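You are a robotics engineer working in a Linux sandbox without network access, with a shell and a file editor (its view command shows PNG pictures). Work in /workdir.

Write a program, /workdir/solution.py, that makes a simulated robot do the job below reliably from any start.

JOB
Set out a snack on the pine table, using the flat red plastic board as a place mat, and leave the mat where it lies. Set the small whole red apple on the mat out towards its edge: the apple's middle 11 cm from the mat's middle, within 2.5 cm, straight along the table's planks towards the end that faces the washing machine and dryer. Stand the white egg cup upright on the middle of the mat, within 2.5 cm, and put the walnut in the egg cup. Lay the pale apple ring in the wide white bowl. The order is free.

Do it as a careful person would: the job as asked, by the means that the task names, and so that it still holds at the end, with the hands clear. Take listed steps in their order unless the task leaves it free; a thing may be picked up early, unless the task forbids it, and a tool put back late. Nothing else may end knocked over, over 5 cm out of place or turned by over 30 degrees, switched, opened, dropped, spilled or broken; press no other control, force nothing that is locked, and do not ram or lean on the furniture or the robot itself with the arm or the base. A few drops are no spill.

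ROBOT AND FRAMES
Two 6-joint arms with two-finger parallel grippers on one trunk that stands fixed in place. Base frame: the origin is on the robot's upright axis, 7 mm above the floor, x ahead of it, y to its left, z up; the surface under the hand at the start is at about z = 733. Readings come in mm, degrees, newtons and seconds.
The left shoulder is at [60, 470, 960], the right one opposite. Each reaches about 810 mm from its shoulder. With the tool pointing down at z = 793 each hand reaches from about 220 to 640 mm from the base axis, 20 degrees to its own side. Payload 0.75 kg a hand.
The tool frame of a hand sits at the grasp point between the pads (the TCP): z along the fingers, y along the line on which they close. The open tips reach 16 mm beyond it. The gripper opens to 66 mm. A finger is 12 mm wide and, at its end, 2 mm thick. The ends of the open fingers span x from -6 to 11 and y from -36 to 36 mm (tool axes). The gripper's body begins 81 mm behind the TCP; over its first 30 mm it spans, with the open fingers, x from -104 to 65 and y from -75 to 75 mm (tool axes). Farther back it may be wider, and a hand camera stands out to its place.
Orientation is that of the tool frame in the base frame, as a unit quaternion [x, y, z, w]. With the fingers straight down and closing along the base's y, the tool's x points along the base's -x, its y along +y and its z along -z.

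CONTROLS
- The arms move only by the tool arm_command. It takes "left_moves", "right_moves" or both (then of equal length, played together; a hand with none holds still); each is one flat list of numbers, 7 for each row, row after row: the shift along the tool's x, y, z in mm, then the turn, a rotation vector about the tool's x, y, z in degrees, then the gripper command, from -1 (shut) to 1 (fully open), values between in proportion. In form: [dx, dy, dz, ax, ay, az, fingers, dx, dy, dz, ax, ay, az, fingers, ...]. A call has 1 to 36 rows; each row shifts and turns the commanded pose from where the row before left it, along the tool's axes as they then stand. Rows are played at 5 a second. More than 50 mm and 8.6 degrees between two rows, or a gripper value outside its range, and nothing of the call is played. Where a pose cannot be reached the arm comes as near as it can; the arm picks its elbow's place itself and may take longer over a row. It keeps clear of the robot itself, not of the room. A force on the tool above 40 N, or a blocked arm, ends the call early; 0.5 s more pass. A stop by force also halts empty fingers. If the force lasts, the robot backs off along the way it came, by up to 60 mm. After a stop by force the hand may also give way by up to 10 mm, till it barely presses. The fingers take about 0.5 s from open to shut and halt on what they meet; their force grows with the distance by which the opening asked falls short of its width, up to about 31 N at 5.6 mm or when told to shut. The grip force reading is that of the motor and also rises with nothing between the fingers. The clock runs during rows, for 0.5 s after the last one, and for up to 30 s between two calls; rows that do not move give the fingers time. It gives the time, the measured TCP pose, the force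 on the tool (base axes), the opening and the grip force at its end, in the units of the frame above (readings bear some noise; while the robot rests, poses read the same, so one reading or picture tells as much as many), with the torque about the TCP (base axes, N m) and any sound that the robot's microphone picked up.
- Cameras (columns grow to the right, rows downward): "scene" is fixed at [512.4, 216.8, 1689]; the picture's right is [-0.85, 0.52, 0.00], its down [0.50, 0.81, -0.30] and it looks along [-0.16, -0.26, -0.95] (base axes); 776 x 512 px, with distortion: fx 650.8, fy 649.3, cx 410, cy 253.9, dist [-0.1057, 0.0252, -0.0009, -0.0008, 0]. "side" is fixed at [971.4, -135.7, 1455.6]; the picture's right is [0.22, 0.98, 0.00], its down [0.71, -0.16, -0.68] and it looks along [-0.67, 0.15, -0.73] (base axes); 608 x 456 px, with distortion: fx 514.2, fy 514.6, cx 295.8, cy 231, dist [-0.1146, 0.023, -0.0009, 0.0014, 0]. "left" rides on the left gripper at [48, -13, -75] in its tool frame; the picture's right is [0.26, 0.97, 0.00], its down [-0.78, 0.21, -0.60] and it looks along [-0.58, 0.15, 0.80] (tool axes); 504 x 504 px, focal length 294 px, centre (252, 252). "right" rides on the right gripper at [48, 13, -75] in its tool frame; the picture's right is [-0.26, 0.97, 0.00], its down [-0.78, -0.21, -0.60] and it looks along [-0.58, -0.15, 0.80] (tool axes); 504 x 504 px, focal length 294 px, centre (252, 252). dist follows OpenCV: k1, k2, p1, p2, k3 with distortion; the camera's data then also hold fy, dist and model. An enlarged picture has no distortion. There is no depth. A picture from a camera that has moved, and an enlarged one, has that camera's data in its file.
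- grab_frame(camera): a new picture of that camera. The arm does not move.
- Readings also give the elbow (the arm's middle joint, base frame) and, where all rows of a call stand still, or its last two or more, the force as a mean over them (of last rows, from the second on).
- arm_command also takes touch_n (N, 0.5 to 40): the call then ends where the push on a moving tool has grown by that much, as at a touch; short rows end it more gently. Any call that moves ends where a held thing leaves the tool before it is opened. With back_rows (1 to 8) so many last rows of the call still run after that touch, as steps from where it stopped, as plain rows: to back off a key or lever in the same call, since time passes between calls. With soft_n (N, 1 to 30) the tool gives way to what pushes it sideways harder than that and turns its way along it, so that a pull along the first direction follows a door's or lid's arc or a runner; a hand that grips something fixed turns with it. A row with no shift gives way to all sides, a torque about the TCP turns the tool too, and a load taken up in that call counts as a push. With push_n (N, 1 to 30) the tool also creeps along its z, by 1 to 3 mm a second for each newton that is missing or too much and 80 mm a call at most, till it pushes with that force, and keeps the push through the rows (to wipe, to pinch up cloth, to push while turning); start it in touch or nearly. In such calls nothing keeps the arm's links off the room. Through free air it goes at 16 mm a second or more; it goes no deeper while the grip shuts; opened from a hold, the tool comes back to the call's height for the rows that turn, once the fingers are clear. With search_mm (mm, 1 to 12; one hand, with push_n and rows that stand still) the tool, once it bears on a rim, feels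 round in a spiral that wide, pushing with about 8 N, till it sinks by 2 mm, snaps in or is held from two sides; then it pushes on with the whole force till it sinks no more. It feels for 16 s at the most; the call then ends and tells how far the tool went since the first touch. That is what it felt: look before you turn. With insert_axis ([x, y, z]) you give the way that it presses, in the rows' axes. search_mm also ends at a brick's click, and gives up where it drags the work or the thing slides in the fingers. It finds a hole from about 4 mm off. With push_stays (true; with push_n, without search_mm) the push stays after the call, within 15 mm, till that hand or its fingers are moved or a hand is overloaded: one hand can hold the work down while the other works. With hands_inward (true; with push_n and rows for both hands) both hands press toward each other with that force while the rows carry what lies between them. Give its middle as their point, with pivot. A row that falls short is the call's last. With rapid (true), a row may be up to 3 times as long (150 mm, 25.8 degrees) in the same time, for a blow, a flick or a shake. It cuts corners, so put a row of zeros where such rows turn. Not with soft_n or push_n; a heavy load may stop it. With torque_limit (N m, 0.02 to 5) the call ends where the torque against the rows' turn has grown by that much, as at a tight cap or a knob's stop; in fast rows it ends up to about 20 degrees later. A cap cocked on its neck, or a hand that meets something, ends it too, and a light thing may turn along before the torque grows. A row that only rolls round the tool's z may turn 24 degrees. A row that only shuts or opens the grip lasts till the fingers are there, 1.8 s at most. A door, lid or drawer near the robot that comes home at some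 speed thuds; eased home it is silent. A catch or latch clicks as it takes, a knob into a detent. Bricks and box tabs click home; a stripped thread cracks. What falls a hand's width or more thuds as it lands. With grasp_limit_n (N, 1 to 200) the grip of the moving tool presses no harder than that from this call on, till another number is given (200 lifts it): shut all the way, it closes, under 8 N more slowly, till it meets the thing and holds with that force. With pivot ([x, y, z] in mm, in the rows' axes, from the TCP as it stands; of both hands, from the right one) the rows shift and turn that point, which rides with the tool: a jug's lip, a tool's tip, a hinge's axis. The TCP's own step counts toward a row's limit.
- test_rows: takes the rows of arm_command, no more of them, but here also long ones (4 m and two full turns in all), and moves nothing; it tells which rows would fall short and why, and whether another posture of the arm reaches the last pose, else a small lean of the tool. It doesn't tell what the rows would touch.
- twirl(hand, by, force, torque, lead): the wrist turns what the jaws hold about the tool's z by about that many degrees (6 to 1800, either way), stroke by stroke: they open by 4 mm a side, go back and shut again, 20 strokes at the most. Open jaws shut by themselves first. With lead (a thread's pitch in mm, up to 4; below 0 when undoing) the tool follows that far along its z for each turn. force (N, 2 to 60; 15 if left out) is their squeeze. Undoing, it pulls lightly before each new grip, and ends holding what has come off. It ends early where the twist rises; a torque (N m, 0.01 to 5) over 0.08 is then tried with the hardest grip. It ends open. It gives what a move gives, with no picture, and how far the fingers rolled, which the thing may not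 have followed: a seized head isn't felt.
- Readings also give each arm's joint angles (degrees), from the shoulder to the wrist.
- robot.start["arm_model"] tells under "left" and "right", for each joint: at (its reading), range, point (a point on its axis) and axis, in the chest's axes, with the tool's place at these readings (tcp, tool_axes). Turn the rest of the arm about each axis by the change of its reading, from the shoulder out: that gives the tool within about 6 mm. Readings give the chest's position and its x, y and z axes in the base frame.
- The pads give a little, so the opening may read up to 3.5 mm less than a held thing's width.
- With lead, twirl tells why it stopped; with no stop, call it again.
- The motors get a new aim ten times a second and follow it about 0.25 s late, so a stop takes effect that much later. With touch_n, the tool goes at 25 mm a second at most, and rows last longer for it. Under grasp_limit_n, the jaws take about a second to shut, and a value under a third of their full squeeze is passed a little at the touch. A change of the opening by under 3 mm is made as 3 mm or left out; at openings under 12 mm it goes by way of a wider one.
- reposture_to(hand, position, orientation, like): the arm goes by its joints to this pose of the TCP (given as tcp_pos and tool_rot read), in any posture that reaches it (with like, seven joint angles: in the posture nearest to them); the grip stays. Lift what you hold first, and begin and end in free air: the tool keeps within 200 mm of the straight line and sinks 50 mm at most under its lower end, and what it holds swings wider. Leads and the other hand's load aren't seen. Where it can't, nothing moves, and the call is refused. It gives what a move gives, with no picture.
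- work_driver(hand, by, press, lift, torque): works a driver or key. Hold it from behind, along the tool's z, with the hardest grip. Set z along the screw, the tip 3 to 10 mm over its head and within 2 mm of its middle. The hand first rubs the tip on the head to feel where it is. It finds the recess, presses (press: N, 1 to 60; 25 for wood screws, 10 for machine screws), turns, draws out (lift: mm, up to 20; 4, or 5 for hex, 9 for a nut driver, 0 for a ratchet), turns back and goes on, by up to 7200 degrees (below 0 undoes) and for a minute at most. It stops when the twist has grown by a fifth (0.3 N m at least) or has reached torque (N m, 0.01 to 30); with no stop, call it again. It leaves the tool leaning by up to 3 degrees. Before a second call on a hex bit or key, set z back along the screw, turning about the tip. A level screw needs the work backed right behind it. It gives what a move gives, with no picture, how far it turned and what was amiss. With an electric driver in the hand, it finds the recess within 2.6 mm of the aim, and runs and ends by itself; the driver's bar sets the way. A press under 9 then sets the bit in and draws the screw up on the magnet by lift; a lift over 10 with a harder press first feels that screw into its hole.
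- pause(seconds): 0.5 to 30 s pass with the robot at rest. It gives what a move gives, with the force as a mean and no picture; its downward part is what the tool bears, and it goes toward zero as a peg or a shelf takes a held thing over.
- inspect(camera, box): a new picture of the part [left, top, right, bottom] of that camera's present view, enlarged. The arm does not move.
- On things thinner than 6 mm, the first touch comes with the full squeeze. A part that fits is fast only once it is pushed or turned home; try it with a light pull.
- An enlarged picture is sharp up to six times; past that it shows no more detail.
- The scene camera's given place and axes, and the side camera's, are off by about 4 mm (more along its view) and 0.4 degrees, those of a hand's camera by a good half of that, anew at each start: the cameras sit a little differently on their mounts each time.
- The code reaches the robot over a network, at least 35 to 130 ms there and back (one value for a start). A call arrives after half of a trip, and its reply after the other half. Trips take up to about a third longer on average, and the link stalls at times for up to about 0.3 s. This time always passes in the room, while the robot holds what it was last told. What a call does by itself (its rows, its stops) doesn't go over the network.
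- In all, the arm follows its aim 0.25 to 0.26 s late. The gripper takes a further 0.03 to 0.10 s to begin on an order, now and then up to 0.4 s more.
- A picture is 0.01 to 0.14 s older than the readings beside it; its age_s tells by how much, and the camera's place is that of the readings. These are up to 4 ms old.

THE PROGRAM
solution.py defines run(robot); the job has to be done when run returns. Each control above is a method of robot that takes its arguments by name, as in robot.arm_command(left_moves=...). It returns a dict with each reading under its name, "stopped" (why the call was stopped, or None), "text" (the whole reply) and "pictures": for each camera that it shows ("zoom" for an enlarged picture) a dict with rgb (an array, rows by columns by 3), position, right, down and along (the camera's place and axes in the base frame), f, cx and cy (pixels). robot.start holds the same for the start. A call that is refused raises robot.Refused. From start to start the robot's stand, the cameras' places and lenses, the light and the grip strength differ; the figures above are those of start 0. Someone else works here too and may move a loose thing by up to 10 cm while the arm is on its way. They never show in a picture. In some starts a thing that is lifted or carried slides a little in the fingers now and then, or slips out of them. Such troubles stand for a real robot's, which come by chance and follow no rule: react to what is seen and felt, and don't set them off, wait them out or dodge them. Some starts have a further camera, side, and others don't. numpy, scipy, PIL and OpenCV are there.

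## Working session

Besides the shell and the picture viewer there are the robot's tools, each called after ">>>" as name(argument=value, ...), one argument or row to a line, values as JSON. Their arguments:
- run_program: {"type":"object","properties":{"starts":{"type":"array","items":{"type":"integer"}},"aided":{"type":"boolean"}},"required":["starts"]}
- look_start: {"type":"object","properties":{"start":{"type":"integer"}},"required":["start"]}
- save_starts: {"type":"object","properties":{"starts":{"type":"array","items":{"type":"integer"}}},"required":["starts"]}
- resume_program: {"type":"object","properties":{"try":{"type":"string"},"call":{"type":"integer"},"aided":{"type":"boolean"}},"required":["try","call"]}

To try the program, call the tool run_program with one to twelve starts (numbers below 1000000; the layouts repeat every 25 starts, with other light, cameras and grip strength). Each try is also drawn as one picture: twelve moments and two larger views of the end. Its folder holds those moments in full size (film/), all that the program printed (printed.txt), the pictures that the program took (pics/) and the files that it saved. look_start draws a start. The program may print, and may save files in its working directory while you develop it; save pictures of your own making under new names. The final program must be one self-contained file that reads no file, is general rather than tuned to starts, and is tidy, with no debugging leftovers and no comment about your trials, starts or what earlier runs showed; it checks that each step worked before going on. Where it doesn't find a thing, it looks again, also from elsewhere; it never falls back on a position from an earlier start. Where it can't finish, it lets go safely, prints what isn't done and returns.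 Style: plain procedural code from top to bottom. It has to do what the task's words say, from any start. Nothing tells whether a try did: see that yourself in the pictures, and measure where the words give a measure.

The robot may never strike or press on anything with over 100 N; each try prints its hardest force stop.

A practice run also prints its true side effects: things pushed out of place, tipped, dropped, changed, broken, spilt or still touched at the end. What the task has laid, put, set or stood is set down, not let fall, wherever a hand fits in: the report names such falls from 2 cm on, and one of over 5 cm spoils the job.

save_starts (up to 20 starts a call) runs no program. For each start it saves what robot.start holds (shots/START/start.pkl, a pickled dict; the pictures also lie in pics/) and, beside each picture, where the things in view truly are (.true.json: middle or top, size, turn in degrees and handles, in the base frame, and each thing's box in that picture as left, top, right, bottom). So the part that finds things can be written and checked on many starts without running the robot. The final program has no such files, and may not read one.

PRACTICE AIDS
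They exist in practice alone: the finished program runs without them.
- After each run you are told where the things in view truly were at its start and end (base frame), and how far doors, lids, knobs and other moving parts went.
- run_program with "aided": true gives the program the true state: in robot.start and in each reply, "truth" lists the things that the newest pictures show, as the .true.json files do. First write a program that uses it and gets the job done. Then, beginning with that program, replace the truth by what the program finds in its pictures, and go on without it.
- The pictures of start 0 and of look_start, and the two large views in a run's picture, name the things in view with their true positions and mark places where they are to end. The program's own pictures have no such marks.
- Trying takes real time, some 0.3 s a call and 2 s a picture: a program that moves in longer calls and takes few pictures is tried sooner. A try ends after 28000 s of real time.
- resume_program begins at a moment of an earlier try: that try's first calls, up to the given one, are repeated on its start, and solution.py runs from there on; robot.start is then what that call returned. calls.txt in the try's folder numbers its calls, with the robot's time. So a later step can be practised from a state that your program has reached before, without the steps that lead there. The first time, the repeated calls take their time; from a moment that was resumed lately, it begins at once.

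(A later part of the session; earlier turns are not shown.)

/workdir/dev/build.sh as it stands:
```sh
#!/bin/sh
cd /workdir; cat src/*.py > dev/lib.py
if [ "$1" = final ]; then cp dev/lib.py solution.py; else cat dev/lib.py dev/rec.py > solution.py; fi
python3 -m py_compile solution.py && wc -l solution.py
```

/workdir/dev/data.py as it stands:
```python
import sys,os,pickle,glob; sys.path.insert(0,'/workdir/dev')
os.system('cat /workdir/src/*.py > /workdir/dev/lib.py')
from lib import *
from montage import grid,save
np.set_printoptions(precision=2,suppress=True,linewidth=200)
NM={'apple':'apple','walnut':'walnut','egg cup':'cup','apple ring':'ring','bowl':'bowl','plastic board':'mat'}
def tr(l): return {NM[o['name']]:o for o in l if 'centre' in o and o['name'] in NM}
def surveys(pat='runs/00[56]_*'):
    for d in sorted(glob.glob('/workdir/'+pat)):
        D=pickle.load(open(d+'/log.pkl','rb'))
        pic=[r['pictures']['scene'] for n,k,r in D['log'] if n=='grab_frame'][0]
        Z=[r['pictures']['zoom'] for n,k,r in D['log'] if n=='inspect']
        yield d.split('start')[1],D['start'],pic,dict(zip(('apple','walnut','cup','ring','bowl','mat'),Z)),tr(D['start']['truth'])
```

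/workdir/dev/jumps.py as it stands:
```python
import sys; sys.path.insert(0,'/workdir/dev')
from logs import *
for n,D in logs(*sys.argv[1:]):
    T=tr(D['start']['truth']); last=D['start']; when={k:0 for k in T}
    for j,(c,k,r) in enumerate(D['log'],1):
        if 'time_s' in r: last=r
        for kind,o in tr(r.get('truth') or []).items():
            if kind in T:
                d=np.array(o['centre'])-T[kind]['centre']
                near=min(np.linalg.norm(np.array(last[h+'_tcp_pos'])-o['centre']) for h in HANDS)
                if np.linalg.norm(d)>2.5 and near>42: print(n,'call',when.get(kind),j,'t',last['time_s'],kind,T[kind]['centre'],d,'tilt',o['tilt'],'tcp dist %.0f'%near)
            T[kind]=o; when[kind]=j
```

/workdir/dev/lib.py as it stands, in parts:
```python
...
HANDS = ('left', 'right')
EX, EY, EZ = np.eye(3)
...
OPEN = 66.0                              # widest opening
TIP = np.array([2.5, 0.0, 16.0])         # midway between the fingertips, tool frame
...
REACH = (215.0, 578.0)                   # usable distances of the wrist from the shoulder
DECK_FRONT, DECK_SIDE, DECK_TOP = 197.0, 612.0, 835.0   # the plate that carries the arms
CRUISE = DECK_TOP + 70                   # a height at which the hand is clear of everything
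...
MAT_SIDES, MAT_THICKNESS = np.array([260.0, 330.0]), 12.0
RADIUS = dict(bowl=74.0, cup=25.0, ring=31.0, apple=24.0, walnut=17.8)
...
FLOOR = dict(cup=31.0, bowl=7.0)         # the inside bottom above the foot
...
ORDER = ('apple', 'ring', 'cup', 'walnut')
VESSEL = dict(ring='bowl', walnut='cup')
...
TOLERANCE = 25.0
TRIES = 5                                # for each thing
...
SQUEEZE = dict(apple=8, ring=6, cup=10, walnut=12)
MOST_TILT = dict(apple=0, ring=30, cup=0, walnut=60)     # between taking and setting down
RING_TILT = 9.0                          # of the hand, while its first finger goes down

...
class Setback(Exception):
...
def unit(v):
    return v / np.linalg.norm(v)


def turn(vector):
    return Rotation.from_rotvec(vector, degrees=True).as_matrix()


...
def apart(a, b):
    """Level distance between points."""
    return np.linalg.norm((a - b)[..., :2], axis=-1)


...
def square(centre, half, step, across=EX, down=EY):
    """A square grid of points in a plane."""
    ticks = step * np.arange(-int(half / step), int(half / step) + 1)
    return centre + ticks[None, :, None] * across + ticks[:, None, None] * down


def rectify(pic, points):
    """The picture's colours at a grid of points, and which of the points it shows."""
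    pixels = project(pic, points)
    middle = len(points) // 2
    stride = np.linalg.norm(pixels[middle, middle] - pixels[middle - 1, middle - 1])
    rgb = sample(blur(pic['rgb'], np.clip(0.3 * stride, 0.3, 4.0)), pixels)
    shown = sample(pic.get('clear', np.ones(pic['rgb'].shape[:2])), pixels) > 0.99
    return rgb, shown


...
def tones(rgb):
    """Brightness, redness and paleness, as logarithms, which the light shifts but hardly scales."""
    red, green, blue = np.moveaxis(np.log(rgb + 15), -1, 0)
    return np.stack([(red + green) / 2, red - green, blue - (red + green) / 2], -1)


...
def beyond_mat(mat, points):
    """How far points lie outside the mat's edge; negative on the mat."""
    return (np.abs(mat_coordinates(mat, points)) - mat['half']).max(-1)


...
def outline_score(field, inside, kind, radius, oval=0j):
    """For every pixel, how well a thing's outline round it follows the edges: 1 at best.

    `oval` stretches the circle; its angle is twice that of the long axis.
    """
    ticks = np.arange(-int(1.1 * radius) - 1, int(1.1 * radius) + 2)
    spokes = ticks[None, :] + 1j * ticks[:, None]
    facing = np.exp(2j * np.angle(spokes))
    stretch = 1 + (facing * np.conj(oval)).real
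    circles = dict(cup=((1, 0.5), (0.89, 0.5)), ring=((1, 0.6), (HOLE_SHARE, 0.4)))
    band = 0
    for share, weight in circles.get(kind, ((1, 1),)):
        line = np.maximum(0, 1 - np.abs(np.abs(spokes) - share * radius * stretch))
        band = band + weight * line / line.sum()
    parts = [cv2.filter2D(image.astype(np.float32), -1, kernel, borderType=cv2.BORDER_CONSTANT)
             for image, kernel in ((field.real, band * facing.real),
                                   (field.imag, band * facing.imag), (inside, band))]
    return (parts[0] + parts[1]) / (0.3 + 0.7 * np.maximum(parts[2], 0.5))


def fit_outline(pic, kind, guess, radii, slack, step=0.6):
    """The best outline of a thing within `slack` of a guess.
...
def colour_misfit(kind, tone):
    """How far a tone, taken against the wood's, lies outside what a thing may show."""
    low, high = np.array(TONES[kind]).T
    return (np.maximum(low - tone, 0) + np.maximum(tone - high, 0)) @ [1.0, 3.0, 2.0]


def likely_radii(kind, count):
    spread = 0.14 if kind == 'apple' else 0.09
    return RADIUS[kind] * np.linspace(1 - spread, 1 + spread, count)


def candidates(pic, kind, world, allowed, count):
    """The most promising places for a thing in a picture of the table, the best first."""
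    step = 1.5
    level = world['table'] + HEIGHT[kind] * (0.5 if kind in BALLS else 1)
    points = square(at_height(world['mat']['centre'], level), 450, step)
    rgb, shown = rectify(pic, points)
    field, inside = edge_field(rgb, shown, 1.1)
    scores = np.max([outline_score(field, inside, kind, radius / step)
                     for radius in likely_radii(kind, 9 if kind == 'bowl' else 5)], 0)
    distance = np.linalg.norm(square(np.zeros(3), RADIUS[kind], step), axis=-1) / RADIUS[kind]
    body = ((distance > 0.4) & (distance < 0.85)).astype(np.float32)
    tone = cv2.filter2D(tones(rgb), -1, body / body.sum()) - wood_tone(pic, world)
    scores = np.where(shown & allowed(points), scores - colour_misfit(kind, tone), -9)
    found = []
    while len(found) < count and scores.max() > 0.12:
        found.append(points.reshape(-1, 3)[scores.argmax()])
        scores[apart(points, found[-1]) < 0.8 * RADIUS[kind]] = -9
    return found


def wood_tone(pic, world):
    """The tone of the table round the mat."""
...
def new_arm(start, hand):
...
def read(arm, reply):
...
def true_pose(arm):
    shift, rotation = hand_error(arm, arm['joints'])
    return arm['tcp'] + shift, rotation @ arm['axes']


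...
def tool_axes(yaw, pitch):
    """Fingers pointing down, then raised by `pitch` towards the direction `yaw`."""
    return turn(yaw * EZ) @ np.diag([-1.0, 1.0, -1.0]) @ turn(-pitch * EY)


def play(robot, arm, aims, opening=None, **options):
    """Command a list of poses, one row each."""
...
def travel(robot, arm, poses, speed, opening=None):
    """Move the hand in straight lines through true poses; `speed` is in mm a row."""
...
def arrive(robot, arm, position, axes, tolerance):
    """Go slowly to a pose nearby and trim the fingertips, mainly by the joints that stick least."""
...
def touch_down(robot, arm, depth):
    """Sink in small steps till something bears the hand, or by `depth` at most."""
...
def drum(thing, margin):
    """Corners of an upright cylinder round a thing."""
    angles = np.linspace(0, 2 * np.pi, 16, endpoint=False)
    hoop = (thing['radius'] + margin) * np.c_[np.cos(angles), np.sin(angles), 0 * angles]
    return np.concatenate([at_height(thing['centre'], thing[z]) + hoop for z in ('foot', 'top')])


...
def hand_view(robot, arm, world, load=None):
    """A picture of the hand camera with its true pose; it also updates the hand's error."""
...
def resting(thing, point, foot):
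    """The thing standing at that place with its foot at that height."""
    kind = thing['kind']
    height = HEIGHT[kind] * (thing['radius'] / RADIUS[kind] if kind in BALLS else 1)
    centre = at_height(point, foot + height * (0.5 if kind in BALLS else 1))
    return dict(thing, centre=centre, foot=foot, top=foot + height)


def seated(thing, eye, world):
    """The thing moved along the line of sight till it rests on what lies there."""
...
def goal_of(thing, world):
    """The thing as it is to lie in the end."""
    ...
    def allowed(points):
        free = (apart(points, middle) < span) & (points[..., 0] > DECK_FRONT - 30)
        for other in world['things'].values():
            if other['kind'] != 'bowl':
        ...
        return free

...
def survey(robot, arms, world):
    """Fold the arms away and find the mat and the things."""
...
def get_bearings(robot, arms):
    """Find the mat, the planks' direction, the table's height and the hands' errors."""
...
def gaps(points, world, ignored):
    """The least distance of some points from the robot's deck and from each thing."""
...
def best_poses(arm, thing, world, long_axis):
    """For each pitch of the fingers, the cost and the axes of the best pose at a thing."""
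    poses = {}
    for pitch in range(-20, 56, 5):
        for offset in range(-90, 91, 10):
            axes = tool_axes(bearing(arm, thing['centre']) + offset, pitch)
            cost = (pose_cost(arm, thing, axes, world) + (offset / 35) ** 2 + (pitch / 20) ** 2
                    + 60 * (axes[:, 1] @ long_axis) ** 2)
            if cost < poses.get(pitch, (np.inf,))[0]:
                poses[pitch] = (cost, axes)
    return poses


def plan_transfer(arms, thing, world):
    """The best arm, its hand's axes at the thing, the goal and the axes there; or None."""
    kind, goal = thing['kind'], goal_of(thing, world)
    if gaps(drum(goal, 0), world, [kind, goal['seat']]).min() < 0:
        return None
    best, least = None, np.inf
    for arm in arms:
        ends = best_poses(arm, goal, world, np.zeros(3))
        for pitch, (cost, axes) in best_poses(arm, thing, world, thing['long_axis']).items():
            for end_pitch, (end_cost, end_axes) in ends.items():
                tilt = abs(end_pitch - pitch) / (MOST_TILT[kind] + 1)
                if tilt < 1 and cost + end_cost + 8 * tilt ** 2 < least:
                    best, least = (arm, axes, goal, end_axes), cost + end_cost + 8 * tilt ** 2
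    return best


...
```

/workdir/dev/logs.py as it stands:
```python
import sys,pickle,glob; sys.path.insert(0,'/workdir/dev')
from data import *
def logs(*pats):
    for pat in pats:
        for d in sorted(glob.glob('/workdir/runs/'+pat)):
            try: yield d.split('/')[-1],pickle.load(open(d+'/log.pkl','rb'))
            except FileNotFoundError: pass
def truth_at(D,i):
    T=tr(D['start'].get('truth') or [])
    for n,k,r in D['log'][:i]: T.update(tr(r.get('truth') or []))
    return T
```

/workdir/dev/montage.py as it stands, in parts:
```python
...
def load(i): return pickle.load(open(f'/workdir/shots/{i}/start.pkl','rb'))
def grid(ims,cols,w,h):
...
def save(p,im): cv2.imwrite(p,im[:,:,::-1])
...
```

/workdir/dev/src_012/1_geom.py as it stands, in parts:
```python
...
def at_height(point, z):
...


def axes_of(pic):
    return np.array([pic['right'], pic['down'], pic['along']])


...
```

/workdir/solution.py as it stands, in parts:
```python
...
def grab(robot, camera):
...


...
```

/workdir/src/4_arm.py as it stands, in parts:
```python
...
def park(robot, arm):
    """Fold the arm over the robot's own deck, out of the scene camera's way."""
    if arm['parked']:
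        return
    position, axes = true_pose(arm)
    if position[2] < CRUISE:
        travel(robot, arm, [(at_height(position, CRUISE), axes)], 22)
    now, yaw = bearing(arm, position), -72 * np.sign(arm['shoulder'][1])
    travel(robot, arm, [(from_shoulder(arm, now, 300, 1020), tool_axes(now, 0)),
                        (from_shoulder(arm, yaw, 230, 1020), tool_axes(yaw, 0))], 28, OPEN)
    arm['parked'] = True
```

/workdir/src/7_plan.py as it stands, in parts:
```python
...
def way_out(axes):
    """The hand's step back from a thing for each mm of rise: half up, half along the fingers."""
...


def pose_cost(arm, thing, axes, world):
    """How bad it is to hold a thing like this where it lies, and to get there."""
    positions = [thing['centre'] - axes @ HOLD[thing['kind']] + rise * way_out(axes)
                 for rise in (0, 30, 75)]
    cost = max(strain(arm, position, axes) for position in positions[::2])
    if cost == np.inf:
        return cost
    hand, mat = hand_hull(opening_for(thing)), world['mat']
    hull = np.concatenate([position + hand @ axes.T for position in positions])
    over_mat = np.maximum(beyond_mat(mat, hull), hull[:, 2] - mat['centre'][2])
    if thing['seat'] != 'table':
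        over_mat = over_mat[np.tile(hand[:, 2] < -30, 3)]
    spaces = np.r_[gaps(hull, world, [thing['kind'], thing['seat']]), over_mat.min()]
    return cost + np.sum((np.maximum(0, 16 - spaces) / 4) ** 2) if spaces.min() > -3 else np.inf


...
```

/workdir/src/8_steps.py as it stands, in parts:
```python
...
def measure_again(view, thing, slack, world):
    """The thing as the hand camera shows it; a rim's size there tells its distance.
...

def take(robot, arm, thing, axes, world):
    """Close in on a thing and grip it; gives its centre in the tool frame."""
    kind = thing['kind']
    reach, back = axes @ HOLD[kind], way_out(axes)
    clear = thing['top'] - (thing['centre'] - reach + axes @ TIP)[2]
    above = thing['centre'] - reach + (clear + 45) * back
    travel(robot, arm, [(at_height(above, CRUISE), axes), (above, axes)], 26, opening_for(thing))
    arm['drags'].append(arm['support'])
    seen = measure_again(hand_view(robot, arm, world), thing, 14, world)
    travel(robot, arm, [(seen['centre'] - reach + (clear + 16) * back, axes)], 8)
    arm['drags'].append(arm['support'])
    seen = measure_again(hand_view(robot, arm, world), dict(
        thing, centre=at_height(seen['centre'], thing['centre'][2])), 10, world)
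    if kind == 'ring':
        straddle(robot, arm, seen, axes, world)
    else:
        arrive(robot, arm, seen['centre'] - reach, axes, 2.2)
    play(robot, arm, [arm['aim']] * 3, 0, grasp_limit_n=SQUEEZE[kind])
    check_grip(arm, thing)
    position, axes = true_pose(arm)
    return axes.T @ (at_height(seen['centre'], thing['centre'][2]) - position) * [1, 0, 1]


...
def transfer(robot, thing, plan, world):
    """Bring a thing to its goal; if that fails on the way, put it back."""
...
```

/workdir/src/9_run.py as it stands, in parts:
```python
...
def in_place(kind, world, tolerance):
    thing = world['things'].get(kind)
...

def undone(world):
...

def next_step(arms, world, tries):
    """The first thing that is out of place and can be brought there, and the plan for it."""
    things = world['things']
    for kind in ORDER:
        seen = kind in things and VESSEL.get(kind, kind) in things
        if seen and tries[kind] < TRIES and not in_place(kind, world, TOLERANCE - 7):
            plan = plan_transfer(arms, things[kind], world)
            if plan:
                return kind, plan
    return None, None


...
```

```bash
cd /workdir && rm -rf dev/src_v1 && cp -r src dev/src_v1 && python3 - <<'EOF'
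def sub(f,a,b):
    s=open('src/'+f).read(); assert s.count(a)==1,(f,a)
    open('src/'+f,'w').write(s.replace(a,b))
sub('0_head.py',"197.0, 612.0, 835.0","175.0, 590.0, 835.0")
sub('0_head.py',"cup=0, walnut=60) ","cup=0, walnut=10) ")
sub('1_geom.py',"""    return rgb, shown
""","""    under_deck = (points[..., 0] < DECK_FRONT - 5) & (np.abs(points[..., 1]) < DECK_SIDE)
    return rgb, shown & ~under_deck
""")
sub('2_outline.py',"(0.3 + 0.7 * np.maximum(parts[2], 0.5))","(0.2 + 0.8 * np.maximum(parts[2], 0.2))")
sub('2_outline.py',"""    tone = cv2.filter2D(tones(rgb), -1, body / body.sum()) - wood_tone(pic, world)
    scores = np.where(shown & allowed(points), scores - colour_misfit(kind, tone), -9)
""","""    area = np.maximum(cv2.filter2D(shown.astype(np.float32), -1, body), 1)[..., None]
    tone = cv2.filter2D(tones(rgb) * shown[..., None], -1, body) / area - wood_tone(pic, world)
    scores = np.where(allowed(points), scores - colour_misfit(kind, tone), -9)
""")
sub('7_plan.py',"range(-20, 56, 5)","range(-30, 56, 5)")
s=open('src/7_plan.py').read()
s=s[:s.index('def plan_transfer(')]+'''def route(arms, thing, goal, world):
    """The cost and the plan of a transfer: the arm, its first axes, the goal and its last axes."""
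    kind, best = thing['kind'], (np.inf, None)
    if gaps(drum(goal, 0), world, [kind, goal['seat']]).min() < 0:
        return best
    for arm in arms:
        ends = best_poses(arm, goal, world, np.zeros(3))
        for pitch, (cost, axes) in best_poses(arm, thing, world, thing['long_axis']).items():
            for end_pitch, (end_cost, end_axes) in ends.items():
                tilt = abs(end_pitch - pitch) / (MOST_TILT[kind] + 1)
                if tilt < 1 and cost + end_cost + 8 * tilt ** 2 < best[0]:
                    best = cost + end_cost + 8 * tilt ** 2, (arm, axes, goal, end_axes)
    return best


def plan_transfer(arms, thing, world):
    """The transfer to the goal or, where that is hard, to a place on the way; or None."""
    goal = goal_of(thing, world)
    least, plan = route(arms, thing, goal, world)
    way = goal['centre'] - thing['centre']
    aside = unit(np.cross(EZ, way))
    for spot in [thing['centre'] + share * way + side * aside
                 for share in (0.25, 0.45, 0.65) for side in (0, -60, 60)]:
        if least < DETOUR:
            break
        stop = seated(dict(thing, centre=spot, long_axis=np.zeros(3)), spot + EZ, world)
        if thing['radius'] + 10 < abs(beyond_mat(world['mat'], spot)) < 120:
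            cost, first = route(arms, thing, stop, world)
            cost += DETOUR + route(arms, stop, goal, world)[0]
            if cost < least and stop['seat'] not in FLOOR:
                least, plan = cost, first
    return plan


'''
open('src/7_plan.py','w').write(s)
sub('0_head.py',"RING_TILT = 9.0 ","DETOUR = 25.0                            # the cost of setting a thing down on the way\nRING_TILT = 9.0 ")
EOF
dev/build.sh; cat > dev/t7.py <<'EOF'
import sys,pickle,glob,json,time; sys.path.insert(0,'/workdir/dev')
from lib import *
np.set_printoptions(precision=0,suppress=True,linewidth=200)
st=pickle.load(open('runs/013_start31/log.pkl','rb'))['start']; arms=[new_arm(st,h) for h in HANDS]
L=[(418,4,-87),(408,-5,-91),(409,-30,-84),(397,6,-83),(507,644,-92),(498,548,-94),(390,-16,-88),(402,-37,-88),(417,-3,-84),(484,551,-95),(423,599,-94),(417,14,-89),(537,579,-96),(512,621,-84),(387,-137,-88),(388,-97,-92),(393,-83,-93),(390,-9,-91),(474,539,-85),(389,-36,-86)]
TZ=[733,748,737,741,734,741,746,736,737,736,743,739,739,747,745,744,730,744,740,735]
REL=dict(bowl=(131,-240),cup=(29,230),ring=(-139,-221),apple=(-19,-210),walnut=(-111,229))
def mk(i):
    x,y,a=L[i]; R=turn((a+90)*EZ); t=TZ[i]
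    w=dict(table=t,planks=R@EX,mat=dict(centre=np.array([x,y,t+12.]),axes=R.T[:2,:2],half=MAT_SIDES/2),things={})
    for k,r in REL.items():
        w['things'][k]=dict(resting(dict(kind=k,radius=RADIUS[k],long_axis=(R@EY)*.24*(k=='walnut')),w['mat']['centre']+R@np.r_[r,0],t),seat='table')
    return w
def yp(ax): return '%d/%d'%(np.degrees(np.arctan2(-ax[0,1],ax[1,1])),round(np.degrees(np.arcsin(-ax[2,0]))))
def desc(k,w):
    th=w['things'][k]; c=route(arms,th,goal_of(th,w),w)[0]; p=plan_transfer(arms,th,w)
    if p is None: return 'NONE'
    return f"{p[0]['hand'][0]} {yp(p[1])}>{yp(p[3])} c{c:.0f}"+(' VIA %s'%p[2]['centre'][:2] if apart(p[2]['centre'],goal_of(th,w)['centre'])>1 else '')
if __name__=='__main__':
  for i in range(20):
    w=mk(i); o=[]
    for k in ORDER:
        o.append(desc(k,w)); w['things'][k]=goal_of(w['things'][k],w)
    print(i,' | '.join(o))
EOF
python3 - <<'EOF'
import pickle
D=pickle.load(open('/workdir/runs/013_start31/log.pkl','rb'))
print([a[1]['long_axis'].round(2) for f,n,a in D['calls'] if f=='plan_transfer' and a[1]['kind']=='walnut'])
EOF
time OMP_NUM_THREADS=1 python3 dev/t7.py
```

```text
1205 solution.py
[array([0.03, 0.22, 0.08])]
0 r 66/40>35/40 c9 | r 46/5>25/5 c0 | l -32/15>-52/15 c1 | l -85/15>-52/15 c3
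1 r 68/35>45/35 c7 | r 50/0>25/0 c0 | l -32/15>-53/15 c2 | l -85/15>-53/15 c3
2 r 73/30>44/30 c6 | r 41/5>23/5 c0 | l -27/20>-55/20 c3 | l -92/20>-55/20 c4
3 r 67/35>47/35 c8 | r 46/5>27/5 c0 | l -34/15>-54/15 c1 | l -101/15>-54/15 c4
4 l 45/15>16/15 c3 | l -7/5>-7/10 c1 | l 39/25>1/25 c5 | l 69/0>21/0 c1
5 l -37/5>7/5 c2 | l -45/5>-17/10 c1 | l 32/10>10/10 c1 | l 62/0>10/0 c1
6 r 77/30>46/30 c6 | r 38/0>24/0 c0 | l -36/15>-55/15 c1 | l -91/15>-55/15 c3
7 r 73/25>44/25 c5 | r 44/0>22/0 c0 | l -37/20>-55/20 c3 | l -91/20>-55/20 c4
8 r 65/40>35/40 c9 | r 43/5>25/10 c1 | l -33/15>-52/15 c2 | l -89/15>-52/15 c3
9 l -38/5>7/5 c2 | l -35/0>-17/5 c1 | l 33/10>10/10 c0 | l 63/0>10/0 c1
10 l -43/-5>14/-5 c1 | l -41/-5>-14/-5 c0 | l 41/5>19/5 c0 | l 73/0>19/0 c0
11 r 68/40>46/40 c10 | r 49/5>26/5 c0 | l -30/15>-51/15 c1 | l -83/15>-51/15 c3
12 l 37/15>9/15 c4 | l -6/5>-13/15 c3 | l 32/25>22/25 c4 | l 61/0>12/0 c1
13 l -57/15>16/15 c3 | l -33/10>-6/20 c3 | l 39/20>18/20 c2 | l 79/0>18/0 c1
14 r 41/5>37/5 c1 | r 28/-5>11/-5 c0 | r 48/40>15/40 c9 | r 89/15>45/15 c2
15 r 48/10>40/10 c1 | r 30/-10>15/-10 c1 | l -72/35>-59/35 c7 | r 69/30>18/30 c6
16 r 70/15>40/15 c3 | r 33/-10>17/-10 c1 | l -70/30>-58/30 c6 | l -93/30>-58/30 c6
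17 r 79/30>46/30 c6 | r 42/-10>25/-5 c1 | l -34/15>-55/15 c1 | l -88/15>-55/15 c3
18 l -28/0>8/0 c1 | l -38/5>-15/15 c2 | l 35/0>9/0 c0 | l 75/0>9/0 c1
19 r 74/25>45/25 c5 | r 44/0>23/0 c0 | l -28/20>-56/20 c2 | l -104/20>-56/20 c4
real	0m25.358s
user	0m25.022s
sys	0m0.072s
```

```bash
cd /workdir && python3 - <<'EOF'
def sub(f,a,b):
    s=open('src/'+f).read(); assert s.count(a)==1,(f,a)
    open('src/'+f,'w').write(s.replace(a,b))
sub('1_geom.py',"""    under_deck = (points[..., 0] < DECK_FRONT - 5) & (np.abs(points[..., 1]) < DECK_SIDE)
    return rgb, shown & ~under_deck
""","""    return rgb, shown & ~under_deck(points + 5 * EX)
""")
sub('1_geom.py',"""def axes_of(pic):""","""def under_deck(points):
    return (points[..., 0] < DECK_FRONT) & (np.abs(points[..., 1]) < DECK_SIDE)


def axes_of(pic):""")
sub('7_plan.py',"""    return cost + np.sum((np.maximum(0, 16 - spaces) / 4) ** 2) if spaces.min() > -3 else np.inf
""","""    lack = np.maximum(0, 1 - spaces / np.r_[30, np.full(len(spaces) - 1, 16)])
    return cost + 16 * lack @ lack if spaces[0] > 2 and spaces.min() > -3 else np.inf
""")
sub('8_steps.py','''def take(robot''','''def draw_out(robot, arms, ring, world):
    """Press the fingertips on a ring that lies partly under the deck and slide it out."""
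    arm = min(arms, key=lambda arm: apart(ring['centre'], arm['shoulder']))
    axes = tool_axes(0, -30)
    reach = axes @ TIP - 0.55 * ring['radius'] * EX
    above = ring['centre'] - reach + [25, 0, 40]
    travel(robot, arm, [(at_height(above, CRUISE), axes), (above, axes)], 26, OPEN)
    arm['drags'].append(arm['support'])
    seen = measure_again(hand_view(robot, arm, world), ring, 14, world)
    play(robot, arm, [arm['aim']] * 2, 6)
    arrive(robot, arm, seen['centre'] - reach + 6 * EZ, axes, 2.5)
    touch_down(robot, arm, 14)
    end = true_pose(arm)[0] + [DECK_FRONT + 48 - ring['centre'][0], 0, -3]
    travel(robot, arm, [(end, axes)], 3)
    travel(robot, arm, [(end + 45 * way_out(axes), axes)], 10)


def take(robot''')
s=open('src/9_run.py').read()
s=s[:s.index('def next_step(')]+'''def next_step(robot, arms, world, tries):
    """Work on the first thing that is out of place and can be reached; False if there is none."""
    things = world['things']
    for kind in ORDER:
        seen = kind in things and VESSEL.get(kind, kind) in things
        if not seen or tries[kind] == TRIES or in_place(kind, world, TOLERANCE - 7):
            continue
        if kind == 'ring' and under_deck(things[kind]['centre'] - 28 * EX):
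            tries[kind] += 1
            draw_out(robot, arms, things[kind], world)
            return True
        plan = plan_transfer(arms, things[kind], world)
        if plan:
            tries[kind] += 1
            transfer(robot, things[kind], plan, world)
            return True
    return False


def run(robot):
    arms = [new_arm(robot.start, hand) for hand in HANDS]
    try:
        world = get_bearings(robot, arms)
    except Setback as setback:
        print(f'Nothing is done: {setback}.')
        return
    tries, idle_looks = dict.fromkeys(ORDER, 0), 0
    for _ in range(len(ORDER) * TRIES + 3):
        try:
            survey(robot, arms, world)
            if not next_step(robot, arms, world, tries):
                idle_looks += 1
                if idle_looks == 3 or not undone(world):
                    break
        except Setback as setback:
            print(f'Looking again: {setback}.')
    for kind in undone(world):
        print(f'Not done: the {kind} is not seen in its place.')
'''
open('src/9_run.py','w').write(s)
EOF
dev/build.sh; sed -n 52,58p runs/018_start10015/calls.txt | cut -c1-80
```

```text
1229 solution.py
52 66.5 s grab_frame
53 67.8 s arm_command
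54 69.9 s arm_command
55 71.7 s arm_command
56 76.3 s arm_command
57 76.3 s grab_frame
58 76.5 s inspect
```

>>> run_program(
  starts=[10015],
  aided=true,
)

```text
start 10015: the program ran to its end; ended at 232 s after 167 calls; force stops 0; side effects: none; picture: runs/020_start10015/film.png
truly, at the start (base frame, mm): apple middle [359.0, -306.0, 767.0], turned -92.0 degrees; plastic board middle [388.0, -97.0, 750.0], turned -92.0 degrees; egg cup middle [427.0, 131.0, 775.0], turned -92.0 degrees; walnut middle [288.0, 137.0, 761.0], turned -92.0 degrees; egg cup top [427.0, 131.0, 775.0], turned -92.0 degrees; apple ring middle [239.0, -311.0, 747.0], turned -92.0 degrees; white bowl top [508.0, -343.0, 751.0], turned -92.0 degrees; bowl middle [508.0, -343.0, 768.0], turned -92.0 degrees
truly, at the end (base frame, mm): apple middle [502.0, -97.0, 779.0], turned -92.0 degrees; plastic board middle [388.0, -97.0, 750.0], turned -92.0 degrees; egg cup middle [390.0, -103.0, 787.0], turned -78.0 degrees; walnut middle [390.0, -104.0, 805.0], turned -152.0 degrees; egg cup top [390.0, -103.0, 787.0], turned -78.0 degrees; apple ring middle [506.0, -341.0, 754.0], turned -108.0 degrees; white bowl top [508.0, -343.0, 751.0], turned -92.0 degrees
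Looking again: the hand camera does not show the cup where it was seen.
```

```bash
cd /workdir && python3 dev/jumps.py '020*'; grep -E "locate (ring|cup)|SETBACK|PLAN|SEARCH|fit cup" runs/020_start10015/notes.txt | sed 's/tone.*//; s/\[50.0, 50.0, 62.0\]//' | cut -c1-150
```

```text
020_start10015 call 89 90 t 123.5 cup [427.0, 131.0, 775.0] [-71.  44.   0.] tilt 0 tcp dist 102
[7]    fit cup sc 0.80 r 24.9/25.0 bulge -0.30 at [432.7 136.  806.2] d [ 0.  -1.8  0. ] 
[8]    fit cup sc 0.39 r 23.9/25.0 bulge -0.08 at [795.7 -62.  806.2] d [-0.5 -0.8  0. ] 
[8] locate cup (([432.7, 134.2, 806.2]), 'r 24.9 sc 0.80 merit 0.80', 'table') true ([427.0, 131.0, 775.0], , 'tilt', 0)
[11] locate ring (([ 243.7, -310.4,  750.2]), 'r 31.8 sc 0.82 merit 0.82', 'table') true ([239.0, -311.0, 747.0], [64.0, 61.0, 6.0], 'tilt', 0)
[22] PLAN apple ('right', 'yaw 38 pitch 10', 'bearing 28', '->', 'yaw 40 pitch 10', 'bearing 40', 'goal', ([ 500.4, -103.7,  779. ]))
[52]    fit cup sc 0.82 r 24.9/25.0 bulge -0.31 at [432.7 134.2 806.2] d [-0. -0. -0.] 
[52] locate cup (([432.7, 134.2, 806.2]), 'r 24.9 sc 0.82 merit 0.82', 'table') true ([427.0, 131.0, 775.0], , 'tilt', 0)
[53] locate ring (([ 243.7, -310.4,  750.2]), 'r 31.8 sc 0.82 merit 0.82', 'table') true ([239.0, -311.0, 747.0], [64.0, 61.0, 6.0], 'tilt', 0)
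[55] PLAN ring ('right', 'yaw 31 pitch -15', 'bearing 41', '->', 'yaw 16 pitch -10', 'bearing 16', 'goal', ([ 513.7, -341. ,  757.2]))
[84]    fit cup sc 0.82 r 24.9/25.0 bulge -0.31 at [432.7 134.2 806.2] d [-0. -0.  0.] 
[84] locate cup (([432.7, 134.2, 806.2]), 'r 24.9 sc 0.82 merit 0.82', 'table') true ([427.0, 131.0, 775.0], , 'tilt', 0)
[85] locate ring (([ 512.6, -339.9,  757.2]), 'r 32.8 sc 0.72 merit 0.72', 'bowl') true ([506.0, -341.0, 754.0], [64.0, 61.0, 6.0], 'tilt', 0)
[87] PLAN cup ('left', 'yaw -72 pitch 35', 'bearing -42', '->', 'yaw -60 pitch 35', 'bearing -60', 'goal', ([390.9, -94.8, 818.2]))
[89]    fit cup sc 0.76 r 24.8/25.2 bulge -0.31 at [432.7 134.2 806.2] d [-1.8 -1.1  0. ] 
[91]    fit cup sc -0.08 r 26.0/25.2 bulge -0.17 at [431.2 132.5 806.2] d [1.9 1.2 0. ] 
[91] measure_again SETBACK the hand camera does not show the cup where it was seen
[91] take SETBACK the hand camera does not show the cup where it was seen
[93] transfer SETBACK the hand camera does not show the cup where it was seen
[98]    fit cup sc 0.10 r 24.7/25.0 bulge 0.01 at [432.7 134.2 806.2] d [2.8 3.9 0. ] 
[99]    fit cup sc 0.80 r 24.9/25.0 bulge -0.26 at [359.1 179.6 806.2] d [ 1.8 -1.8  0. ] 
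[100]    fit cup sc 0.39 r 23.9/25.0 bulge -0.09 at [800.1  35.6 806.2] d [ 1.7 -0.3  0. ] 
[100] locate cup (([360.9, 177.8, 806.2]), 'r 24.9 sc 0.80 merit 0.80', 'table') true ([356.0, 175.0, 775.0], , 'tilt', 0)
[101] locate ring (([ 512.6, -339.9,  757.2]), 'r 32.4 sc 0.75 merit 0.75', 'bowl') true ([506.0, -341.0, 754.0], [64.0, 61.0, 6.0], 'tilt', 0)
[103] PLAN cup ('left', 'yaw -74 pitch 35', 'bearing -44', '->', 'yaw -60 pitch 35', 'bearing -60', 'goal', ([390.6, -94.9, 818.2]))
[105]    fit cup sc 0.76 r 25.1/25.2 bulge -0.28 at [360.9 177.8 806.2] d [-1.8 -1.2 -0. ] 
[107]    fit cup sc 0.70 r 25.0/25.2 bulge -0.28 at [358.9 177.1 806.2] d [ 0.  -0.3  0. ] 
[136]    fit cup sc 0.80 r 24.9/25.0 bulge -0.27 at [390.6 -94.9 818.2] d [ 4.8 -6.   0. ] 
[136] locate cup (([ 395.4, -100.9,  818.2]), 'r 24.9 sc 0.80 merit 0.80', 'mat') true ([390.0, -103.0, 787.0], , 'tilt', 0)
[137] locate ring (([ 512.6, -339.9,  757.2]), 'r 32.4 sc 0.75 merit 0.75', 'bowl') true ([506.0, -341.0, 754.0], [64.0, 61.0, 6.0], 'tilt', 0)
[139] PLAN walnut ('right', 'yaw 79 pitch 35', 'bearing 69', '->', 'yaw 18 pitch 35', 'bearing 48', 'goal', ([ 395.4, -100.9,  803.9]))
[150]    fit cup sc 0.71 r 25.0/25.2 bulge 0.02 at [ 395.4 -100.9  818.2] d [ 0.6 -3.6  0. ] 
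[164]    fit cup sc 0.85 r 24.9/25.0 bulge 0.71 at [ 395.4 -100.9  818.2] d [-0.  0. -0.] 
[164] locate cup (([ 395.4, -100.9,  818.2]), 'r 24.9 sc 0.85 merit 0.85', 'mat') true ([390.0, -103.0, 787.0], , 'tilt', 0)
[165] locate ring (([ 512.6, -339.9,  757.2]), 'r 32.4 sc 0.75 merit 0.75', 'bowl') true ([506.0, -341.0, 754.0], [64.0, 61.0, 6.0], 'tilt', 0)
```

```bash
cd /workdir && cat > dev/resume.py <<'EOF'

_gb=get_bearings
def get_bearings(robot,arms):
    pics={}
    for arm in arms:
        arm['aim']=(arm['tcp'],arm['axes'])
        travel(robot,arm,[(np.array([300,140*np.sign(arm['shoulder'][1]),1040.]),tool_axes(0,0))],25,OPEN)
    for c in ('left','right','scene'): pics[c]=grab(robot,c)
    robot.start=dict(robot.start,pictures=pics)
    return _gb(robot,arms)
ORDER=('ring',)
EOF
dev/build.sh; cat dev/resume.py >> solution.py
```

```text
1229 solution.py
```

>>> resume_program(
  try="018_start10015",
  call=56,
  aided=true,
)

```text
start 10015: the program ran to its end; ended at 209 s after 88 calls; force stops 0; side effects: none; picture: runs/021_start10015/film.png
truly, at the start (base frame, mm): apple middle [359.0, -306.0, 767.0], turned -92.0 degrees; plastic board middle [388.0, -97.0, 750.0], turned -92.0 degrees; egg cup middle [427.0, 131.0, 775.0], turned -92.0 degrees; walnut middle [288.0, 137.0, 761.0], turned -92.0 degrees; egg cup top [427.0, 131.0, 775.0], turned -92.0 degrees; apple ring middle [239.0, -311.0, 747.0], turned -92.0 degrees; white bowl top [508.0, -343.0, 751.0], turned -92.0 degrees; bowl middle [508.0, -343.0, 768.0], turned -92.0 degrees
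truly, at the end (base frame, mm): apple middle [497.0, -102.0, 779.0], turned -92.0 degrees; plastic board middle [388.0, -97.0, 750.0], turned -92.0 degrees; egg cup middle [427.0, 131.0, 775.0], turned -92.0 degrees; walnut middle [288.0, 137.0, 761.0], turned -92.0 degrees; egg cup top [427.0, 131.0, 775.0], turned -92.0 degrees; apple ring middle [168.0, -260.0, 747.0], turned -90.0 degrees; white bowl top [508.0, -343.0, 751.0], turned -92.0 degrees
Not done: the ring is not seen in its place.
```

```bash
cd /workdir && grep -A1 -E "^\[[0-9]*\] table|fit ring" runs/021_start10015/notes.txt | grep -v -E "^--" | cut -c1-140 | head -24; grep -E "locate ring" runs/021_start10015/notes.txt | cut -c1-22 | head -5 | tr '\n' ' '; cat > dev/t8.py <<'EOF'
import sys,pickle; sys.path.insert(0,'/workdir/dev')
from data import *
D=pickle.load(open('runs/021_start10015/log.pkl','rb')); ims=[]
for fn,n,a in [c for c in D['calls'] if c[0]=='locate' and c[2][2]=='ring'][:5]:
    g=np.array([173,-259,750.]); r=fit_outline(a[0],'ring',g,likely_radii('ring',17),14)
    print(n,r['score'],r['centre'],r['radius'],r['tone']-wood_tone(a[0],a[3]))
    ims.append((n,rectify(a[0],square(g,80,.6))[0].astype(np.uint8)))
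save('dev/v.png',grid(ims,5,260,260))
EOF
python3 dev/t8.py
```

```text
[8] table 740.9 mat [391.3 -95.2 752.9] planks [99.7 -7.8  0. ] true ([388.0, -97.0, 750.0], [330.0, 260.0, 12.0], 'tilt', 0)
[10]    fit bowl sc 0.92 r 75.7/74.0 bulge 0.09 at [ 514.2 -342.6  786.9] d [0.  0.6 0. ] tone [5.27, -0.04, -0.02]
[14]    fit ring sc 0.40 r 31.6/31.0 bulge -1.06 at [ 170.7 -260.1  746.9] d [2.  0.6 0. ] tone [5.25, 0.0, -0.19]
[14]       merit 0.40 [0.08, -0.29, 0.7]
[15]    fit ring sc 0.13 r 31.2/31.0 bulge -0.05 at [ 752.7 -294.6  746.9] d [0.1 0.4 0. ] tone [5.29, 0.21, -0.46]
[15]       merit 0.10 [0.12, -0.09, 0.44]
[16]    fit ring sc 0.26 r 31.1/31.0 bulge 0.02 at [ 514.2 -342.   753.9] d [-0.6  1.2 -0. ] tone [5.36, -0.03, -0.03]
[16]       merit 0.26 [0.19, -0.33, 0.86]
[18]    fit ring sc 0.27 r 29.6/31.0 bulge -0.00 at [ 547.2 -239.1  746.9] d [1.6 1.1 0. ] tone [5.59, 0.0, -0.02]
[18]       merit 0.27 [0.36, -0.41, 1.03]
[18]    fit ring sc 0.12 r 29.8/31.0 bulge 0.01 at [ 571.2 -122.1  746.9] d [ 1.3 -1.6 -0. ] tone [5.42, 0.32, -0.85]
[18]       merit 0.10 [0.2, -0.1, 0.2]
[18]    fit ring sc 0.15 r 30.6/31.0 bulge 0.01 at [ 514.2 -342.   753.9] d [-3.4  2.7  0. ] tone [5.53, 0.04, -0.04]
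[18]       merit 0.15 [0.3, -0.37, 1.01]
[20]    fit ring sc 0.26 r 32.0/31.0 bulge 0.00 at [ 551.7 -245.1  746.9] d [-0.6  1.2  0. ] tone [5.6, 0.0, -0.0]
[20]       merit 0.26 [0.32, -0.42, 1.06]
[20]    fit ring sc 0.24 r 30.1/31.0 bulge -5.45 at [ 571.2 -122.1  746.9] d [ 1.7 -1.6  0. ] tone [5.46, 0.29, -0.87]
[20]       merit 0.23 [0.18, -0.13, 0.19]
[20]    fit ring sc 0.19 r 30.6/31.0 bulge 0.00 at [ 514.2 -342.   753.9] d [-3.5  2.8 -0. ] tone [5.58, 0.03, -0.03]
[20]       merit 0.19 [0.31, -0.39, 1.03]
[23]    fit ring sc 0.17 r 31.0/31.0 bulge -0.04 at [ 280.2 -488.1  746.9] d [-1.7  0.2  0. ] tone [5.22, 0.09, -0.16]
[23]       merit 0.17 [-0.02, -0.32, 0.85]
[23]    fit ring sc 0.27 r 30.9/31.0 bulge 0.00 at [ 509.4 -342.1  753.9] d [-0.1  0.6  0. ] tone [5.57, 0.03, -0.0]
[23]       merit 0.27 [0.33, -0.38, 1.01]
[16] locate ring None  [18] locate ring None  [20] locate ring None  [23] locate ring None  [25] locate ring None  13 0.3822207958795586 [ 171.93 -258.99  750.  ] 32.98659937455818 [ 0.1  -0.29  0.7 ]
18 0.0 [ 173. -259.  750.] 31.0 [-5.22 -0.41  1.05]
20 0.0 [ 173. -259.  750.] 31.0 [-5.28 -0.42  1.06]
23 0.0453983458219743 [ 178.22 -256.1   750.  ] 31.963204985032483 [-5.24 -0.41  1.02]
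25 0.010498698832429106 [ 174.36 -258.13  750.  ] 31.118836809532986 [-5.21 -0.42  1.05]
```

View /workdir/dev/v.png

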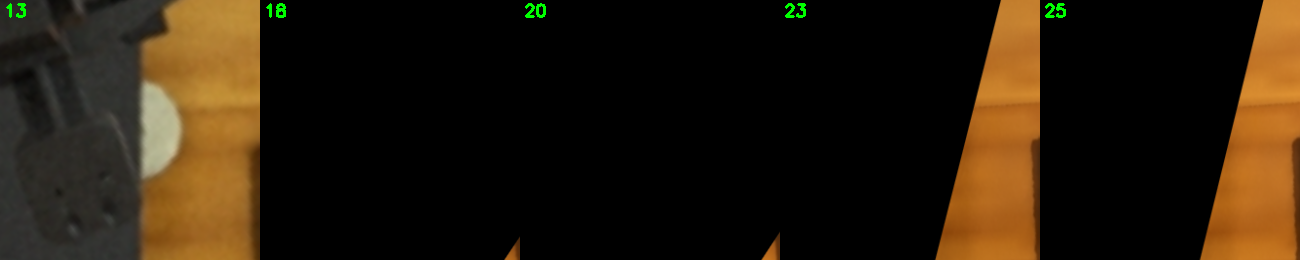

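```bash
cd /workdir && python3 - <<'EOF'
def sub(f,a,b):
    s=open('src/'+f).read(); assert s.count(a)==1,(f,a)
    open('src/'+f,'w').write(s.replace(a,b))
sub('1_geom.py',"""    return rgb, shown & ~under_deck(points + 5 * EX)
""","""    dark_grey = rgb[..., 0] < np.minimum(1.3 * rgb[..., 2] + 10, 115)
    return rgb, shown & ~(dark_grey & under_deck(points - 20 * EX))
""")
sub('4_arm.py',"-72 * np.sign","-82 * np.sign")
EOF
python3 dev/t8.py | head -1; dev/build.sh; cat dev/resume.py >> solution.py
```

```text
13 0.5606170717356156 [ 173.36 -258.88  750.  ] 32.00087602094474 [ 0.11 -0.29  0.7 ]
1230 solution.py
```

>>> resume_program(
  try="018_start10015",
  call=56,
  aided=true,
)

```text
start 10015: the program ran to its end; ended at 198 s after 82 calls; force stops 0; side effects: none; picture: runs/022_start10015/film.png
truly, at the start (base frame, mm): apple middle [359.0, -306.0, 767.0], turned -92.0 degrees; plastic board middle [388.0, -97.0, 750.0], turned -92.0 degrees; egg cup middle [427.0, 131.0, 775.0], turned -92.0 degrees; walnut middle [288.0, 137.0, 761.0], turned -92.0 degrees; egg cup top [427.0, 131.0, 775.0], turned -92.0 degrees; apple ring middle [239.0, -311.0, 747.0], turned -92.0 degrees; white bowl top [508.0, -343.0, 751.0], turned -92.0 degrees; bowl middle [508.0, -343.0, 768.0], turned -92.0 degrees
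truly, at the end (base frame, mm): apple middle [497.0, -102.0, 779.0], turned -92.0 degrees; plastic board middle [388.0, -97.0, 750.0], turned -92.0 degrees; egg cup middle [427.0, 131.0, 775.0], turned -92.0 degrees; walnut middle [288.0, 137.0, 761.0], turned -92.0 degrees; egg cup top [427.0, 131.0, 775.0], turned -92.0 degrees; apple ring middle [503.0, -344.0, 754.0], turned -92.0 degrees; white bowl top [507.0, -343.0, 751.0], turned -92.0 degrees
```

```bash
cd /workdir; sed -n '/locate ring/,$p' runs/022_start10015/notes.txt | grep -v -E "fit (bowl|cup|apple|walnut)|merit|calibrate|locate (bowl|cup|apple|walnut)" | sed 's/tone.*//; s/, \[64.*//' | cut -c1-170 | head -42
```

```text
[28]    glide to [ 225.2 -259.3  799.4] err [-1.  -2.1  1.3] F [1.2, -0.5, 5.3]
[29]       match 0.68 [ 1.4 -1.  -0.5 -0.  -0.   0.4] spread [4.6 4.4 3.9 1.1 0.9 1.1]
[29]    fit ring sc 0.37 r 32.4/31.9 bulge 0.06 at [ 172.7 -259.3  746.8] d [-0.9  0.8  0. ] 
[29]    again ring [0.5 1.  3.8] foot 744.7 true ([168.0, -260.0, 747.0]
[31]    glide to [ 200.7 -258.3  769.3] err [-0.8 -2.   1.7] F [5.7, 2.3, 5.5]
[34]    settled err [0.  0.1 0.7] rot [ 0.1  0.1 -1.1] F [-6.2, -5.7, 1.0] q [ 40.  24.   0. 128.  27.  54.  20.]
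[38]    touch depth 14.0 772.6/1.0 772.6/4.4 770.4/5.7 768.9/5.5 768.6/8.3 tips z [753.3, 753.3]
[39]    glide to [ 252.7 -256.3  762.9] err [-7.7  1.1  2.3] F [-17.0, -6.8, 15.2]
[40]    glide to [ 264.7 -256.3  807.9] err [ 3.6 -2.9  1.2] F [-3.6, -1.1, -8.6]
[41]    glide to [ 268.3 -259.2  905. ] err [ 2.  -1.4  0.2] F [-1.5, -0.1, -9.7]
[42]    glide to [  92.1 -242.2 1020. ] err [-0.9 -4.5 -0.6] F [2.6, 8.7, 2.7]
[46]    fit ring sc 0.04 r 32.0/31.0 bulge -1.14 at [ 172.7 -259.3  746.8] d [1.7 1.  0. ] 
[47]    fit ring sc 0.81 r 32.0/31.0 bulge -0.06 at [ 217.3 -258.7  746.8] d [ 0.  -0.6  0. ] 
[48]    fit ring sc 0.13 r 30.8/31.0 bulge -0.05 at [ 754.3 -294.7  746.8] d [-1.4  1.6 -0. ] 
[49]    fit ring sc 0.26 r 31.1/31.0 bulge 0.02 at [ 514.3 -342.2  753.8] d [-0.6  1.2  0. ] 
[51] PLAN ring ('right', 'yaw 13 pitch -30', 'bearing 53', '->', 'yaw 16 pitch -15', 'bearing 16', 'goal', ([ 514.3, -342.2,  753.8]))
[52]    glide to [ 237.3 -254.6  804.4] err [-3.2 -2.4  1.9] F [2.7, 2.0, 4.4]
[53]       match 0.75 [-0.1 -0.6 -0.5 -0.   0.1  0.2] spread [2.8 2.7 2.7 0.8 0.8 0.7]
[53]    fit ring sc 0.85 r 32.6/32.3 bulge -0.07 at [ 217.3 -259.3  746.8] d [0.  0.6 0. ] 
[53]    again ring [0.2 0.9 3. ] foot 743.8 true ([213.0, -260.0, 747.0]
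[54]    glide to [ 230.  -255.5  778.4] err [-4.1 -3.1 -2.2] F [1.2, 1.4, 4.1]
[55]       match 0.66 [-0.2 -0.1 -0.7  0.  -0.   0.1] spread [2.7 2.7 2.7 0.7 0.7 0.7]
[55]    fit ring sc 0.83 r 32.6/32.3 bulge -0.25 at [ 217.5 -258.4  746.8] d [ 0.  -0.6  0. ] 
[55]    again ring [ 0.  -0.3  2.4] foot 743.2 true ([213.0, -260.0, 747.0]
[56]    glide to [ 231.7 -263.5  778.1] err [-2.1 -2.9 -0.4] F [10.0, 8.1, -7.1]
[57]    glide to [ 231.7 -263.5  766.1] err [-1.3 -2.3  0.9] F [-6.9, -6.9, 5.8]
[58]    settled err [ 0.2  0.6 -0.7] rot [ 0.3 -0.4 -0.1] F [-3.7, -4.4, 4.5] q [ 35.  27.   0. 124.  26.  57.   5.]
[60]    touch depth 14.0 769.2/4.5 769.0/5.5 767.7/9.6 tips z [746.9, 756.1]
[61]    glide to [ 229.  -251.2  763.8] err [ 0.1  0.9 -0.1] F [-8.6, -7.3, 6.5]
[62]    glide to [ 225.  -245.   759.5] err [-0.7 -1.   0.1] F [-6.6, -8.6, 5.9]
[63]    touch depth 6.0 763.1/5.9 763.1/9.8 tips z [747.0, 747.0]
[64]    grip ring 59.1 exp 63.9 force 4.4
[64] TAKEN ring [ 1.9 -0.  15.7]
[65]    glide to [ 224.  -244.5  873.7] err [-1.1 -2.5  0.9] F [-2.3, -1.0, -9.6]
[65]    grip ring 58.0 exp 63.9 force 5.2
[66]    glide to [ 520.  -340.6  835.4] err [-3.6  0.1 -1.5] F [-21.7, -5.4, -0.5]
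[66]    grip ring 58.0 exp 63.9 force 5.7
[67]       match 0.80 [ 0.2 -0.7 -0.4  0.1 -0.1 -0.2] spread [3.  4.9 3.  0.9 0.8 0.8]
[67]    again bowl [-2.4 -0.6  0.1] foot 740.9 true ([508.0, -343.0, 768.0], [150.0, 146.0, 47.0], 'tilt', 0)
[68]    glide to [ 517.6 -341.2  774.5] err [-3.6 -2.1 -0.1] F [1.5, -0.2, 7.1]
[72]    touch depth 11.9 776.6/7.1 775.1/6.9 772.5/6.4 770.2/6.2 769.7/8.4 tips z [752.6, 752.9]
[74]    glide to [ 520.3 -341.6  811.7] err [-3.7 -1.5 -4.7] F [-2.7, -1.2, -9.1]
```

```bash
cd /workdir && sed -i "s/ring\['centre'\]\[0\], 0, -3\]/ring['centre'][0], 0, -2]/; s/DECK_FRONT + 48 - ring/DECK_FRONT + 52 - ring/" src/8_steps.py && dev/build.sh && cat > dev/t9.py <<'EOF'
import sys; sys.path.insert(0,'/workdir/dev')
from t7 import *
from multiprocessing import Pool
def f(i):
    rng=np.random.default_rng(i); w=mk(i); out=[]
    for k in ORDER:
        th=w['things'][k]; n=0
        while n<5:
            d=rng.uniform(50,100)*turn(rng.uniform(0,360)*EZ)@EX; t=dict(th,centre=th['centre']+d)
            if beyond_mat(w['mat'],t['centre'])<t['radius']+5 or gaps(drum(t,0),w,[k])[1:].min()<10: continue
            if under_deck(t['centre']-(28 if k=='ring' else t['radius'])*EX): continue
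            n+=1; w['things'][k]=t; out.append((i,k,t['centre'][:2],desc(k,w)))
        w['things'][k]=goal_of(th,w)
    return out
with Pool(2) as p: R=sum(p.map(f,range(20)),[])
print(len(R))
for r in R:
    if 'NONE' in r[3] or 'VIA' in r[3] or float(r[3].split(' c')[1])>22: print(*r)
EOF
time OMP_NUM_THREADS=1 python3 dev/t9.py
```

```text
1230 solution.py
400
0 walnut [201. 251.] l 2/-25>-45/-25 cinf VIA [300. 229.]
0 walnut [207. 228.] l -148/30>-52/30 c24
3 walnut [201. 203.] l -152/30>-54/30 c27
12 cup [675. 853.] l 21/55>-7/55 c33
12 cup [663. 859.] l 32/50>32/50 c29
14 walnut [193. 110.] l 0/-20>-59/-20 cinf VIA [289.  86.]
15 walnut [203. 193.] l -152/35>-59/35 c25
real	1m25.780s
user	2m35.462s
sys	0m0.140s
```

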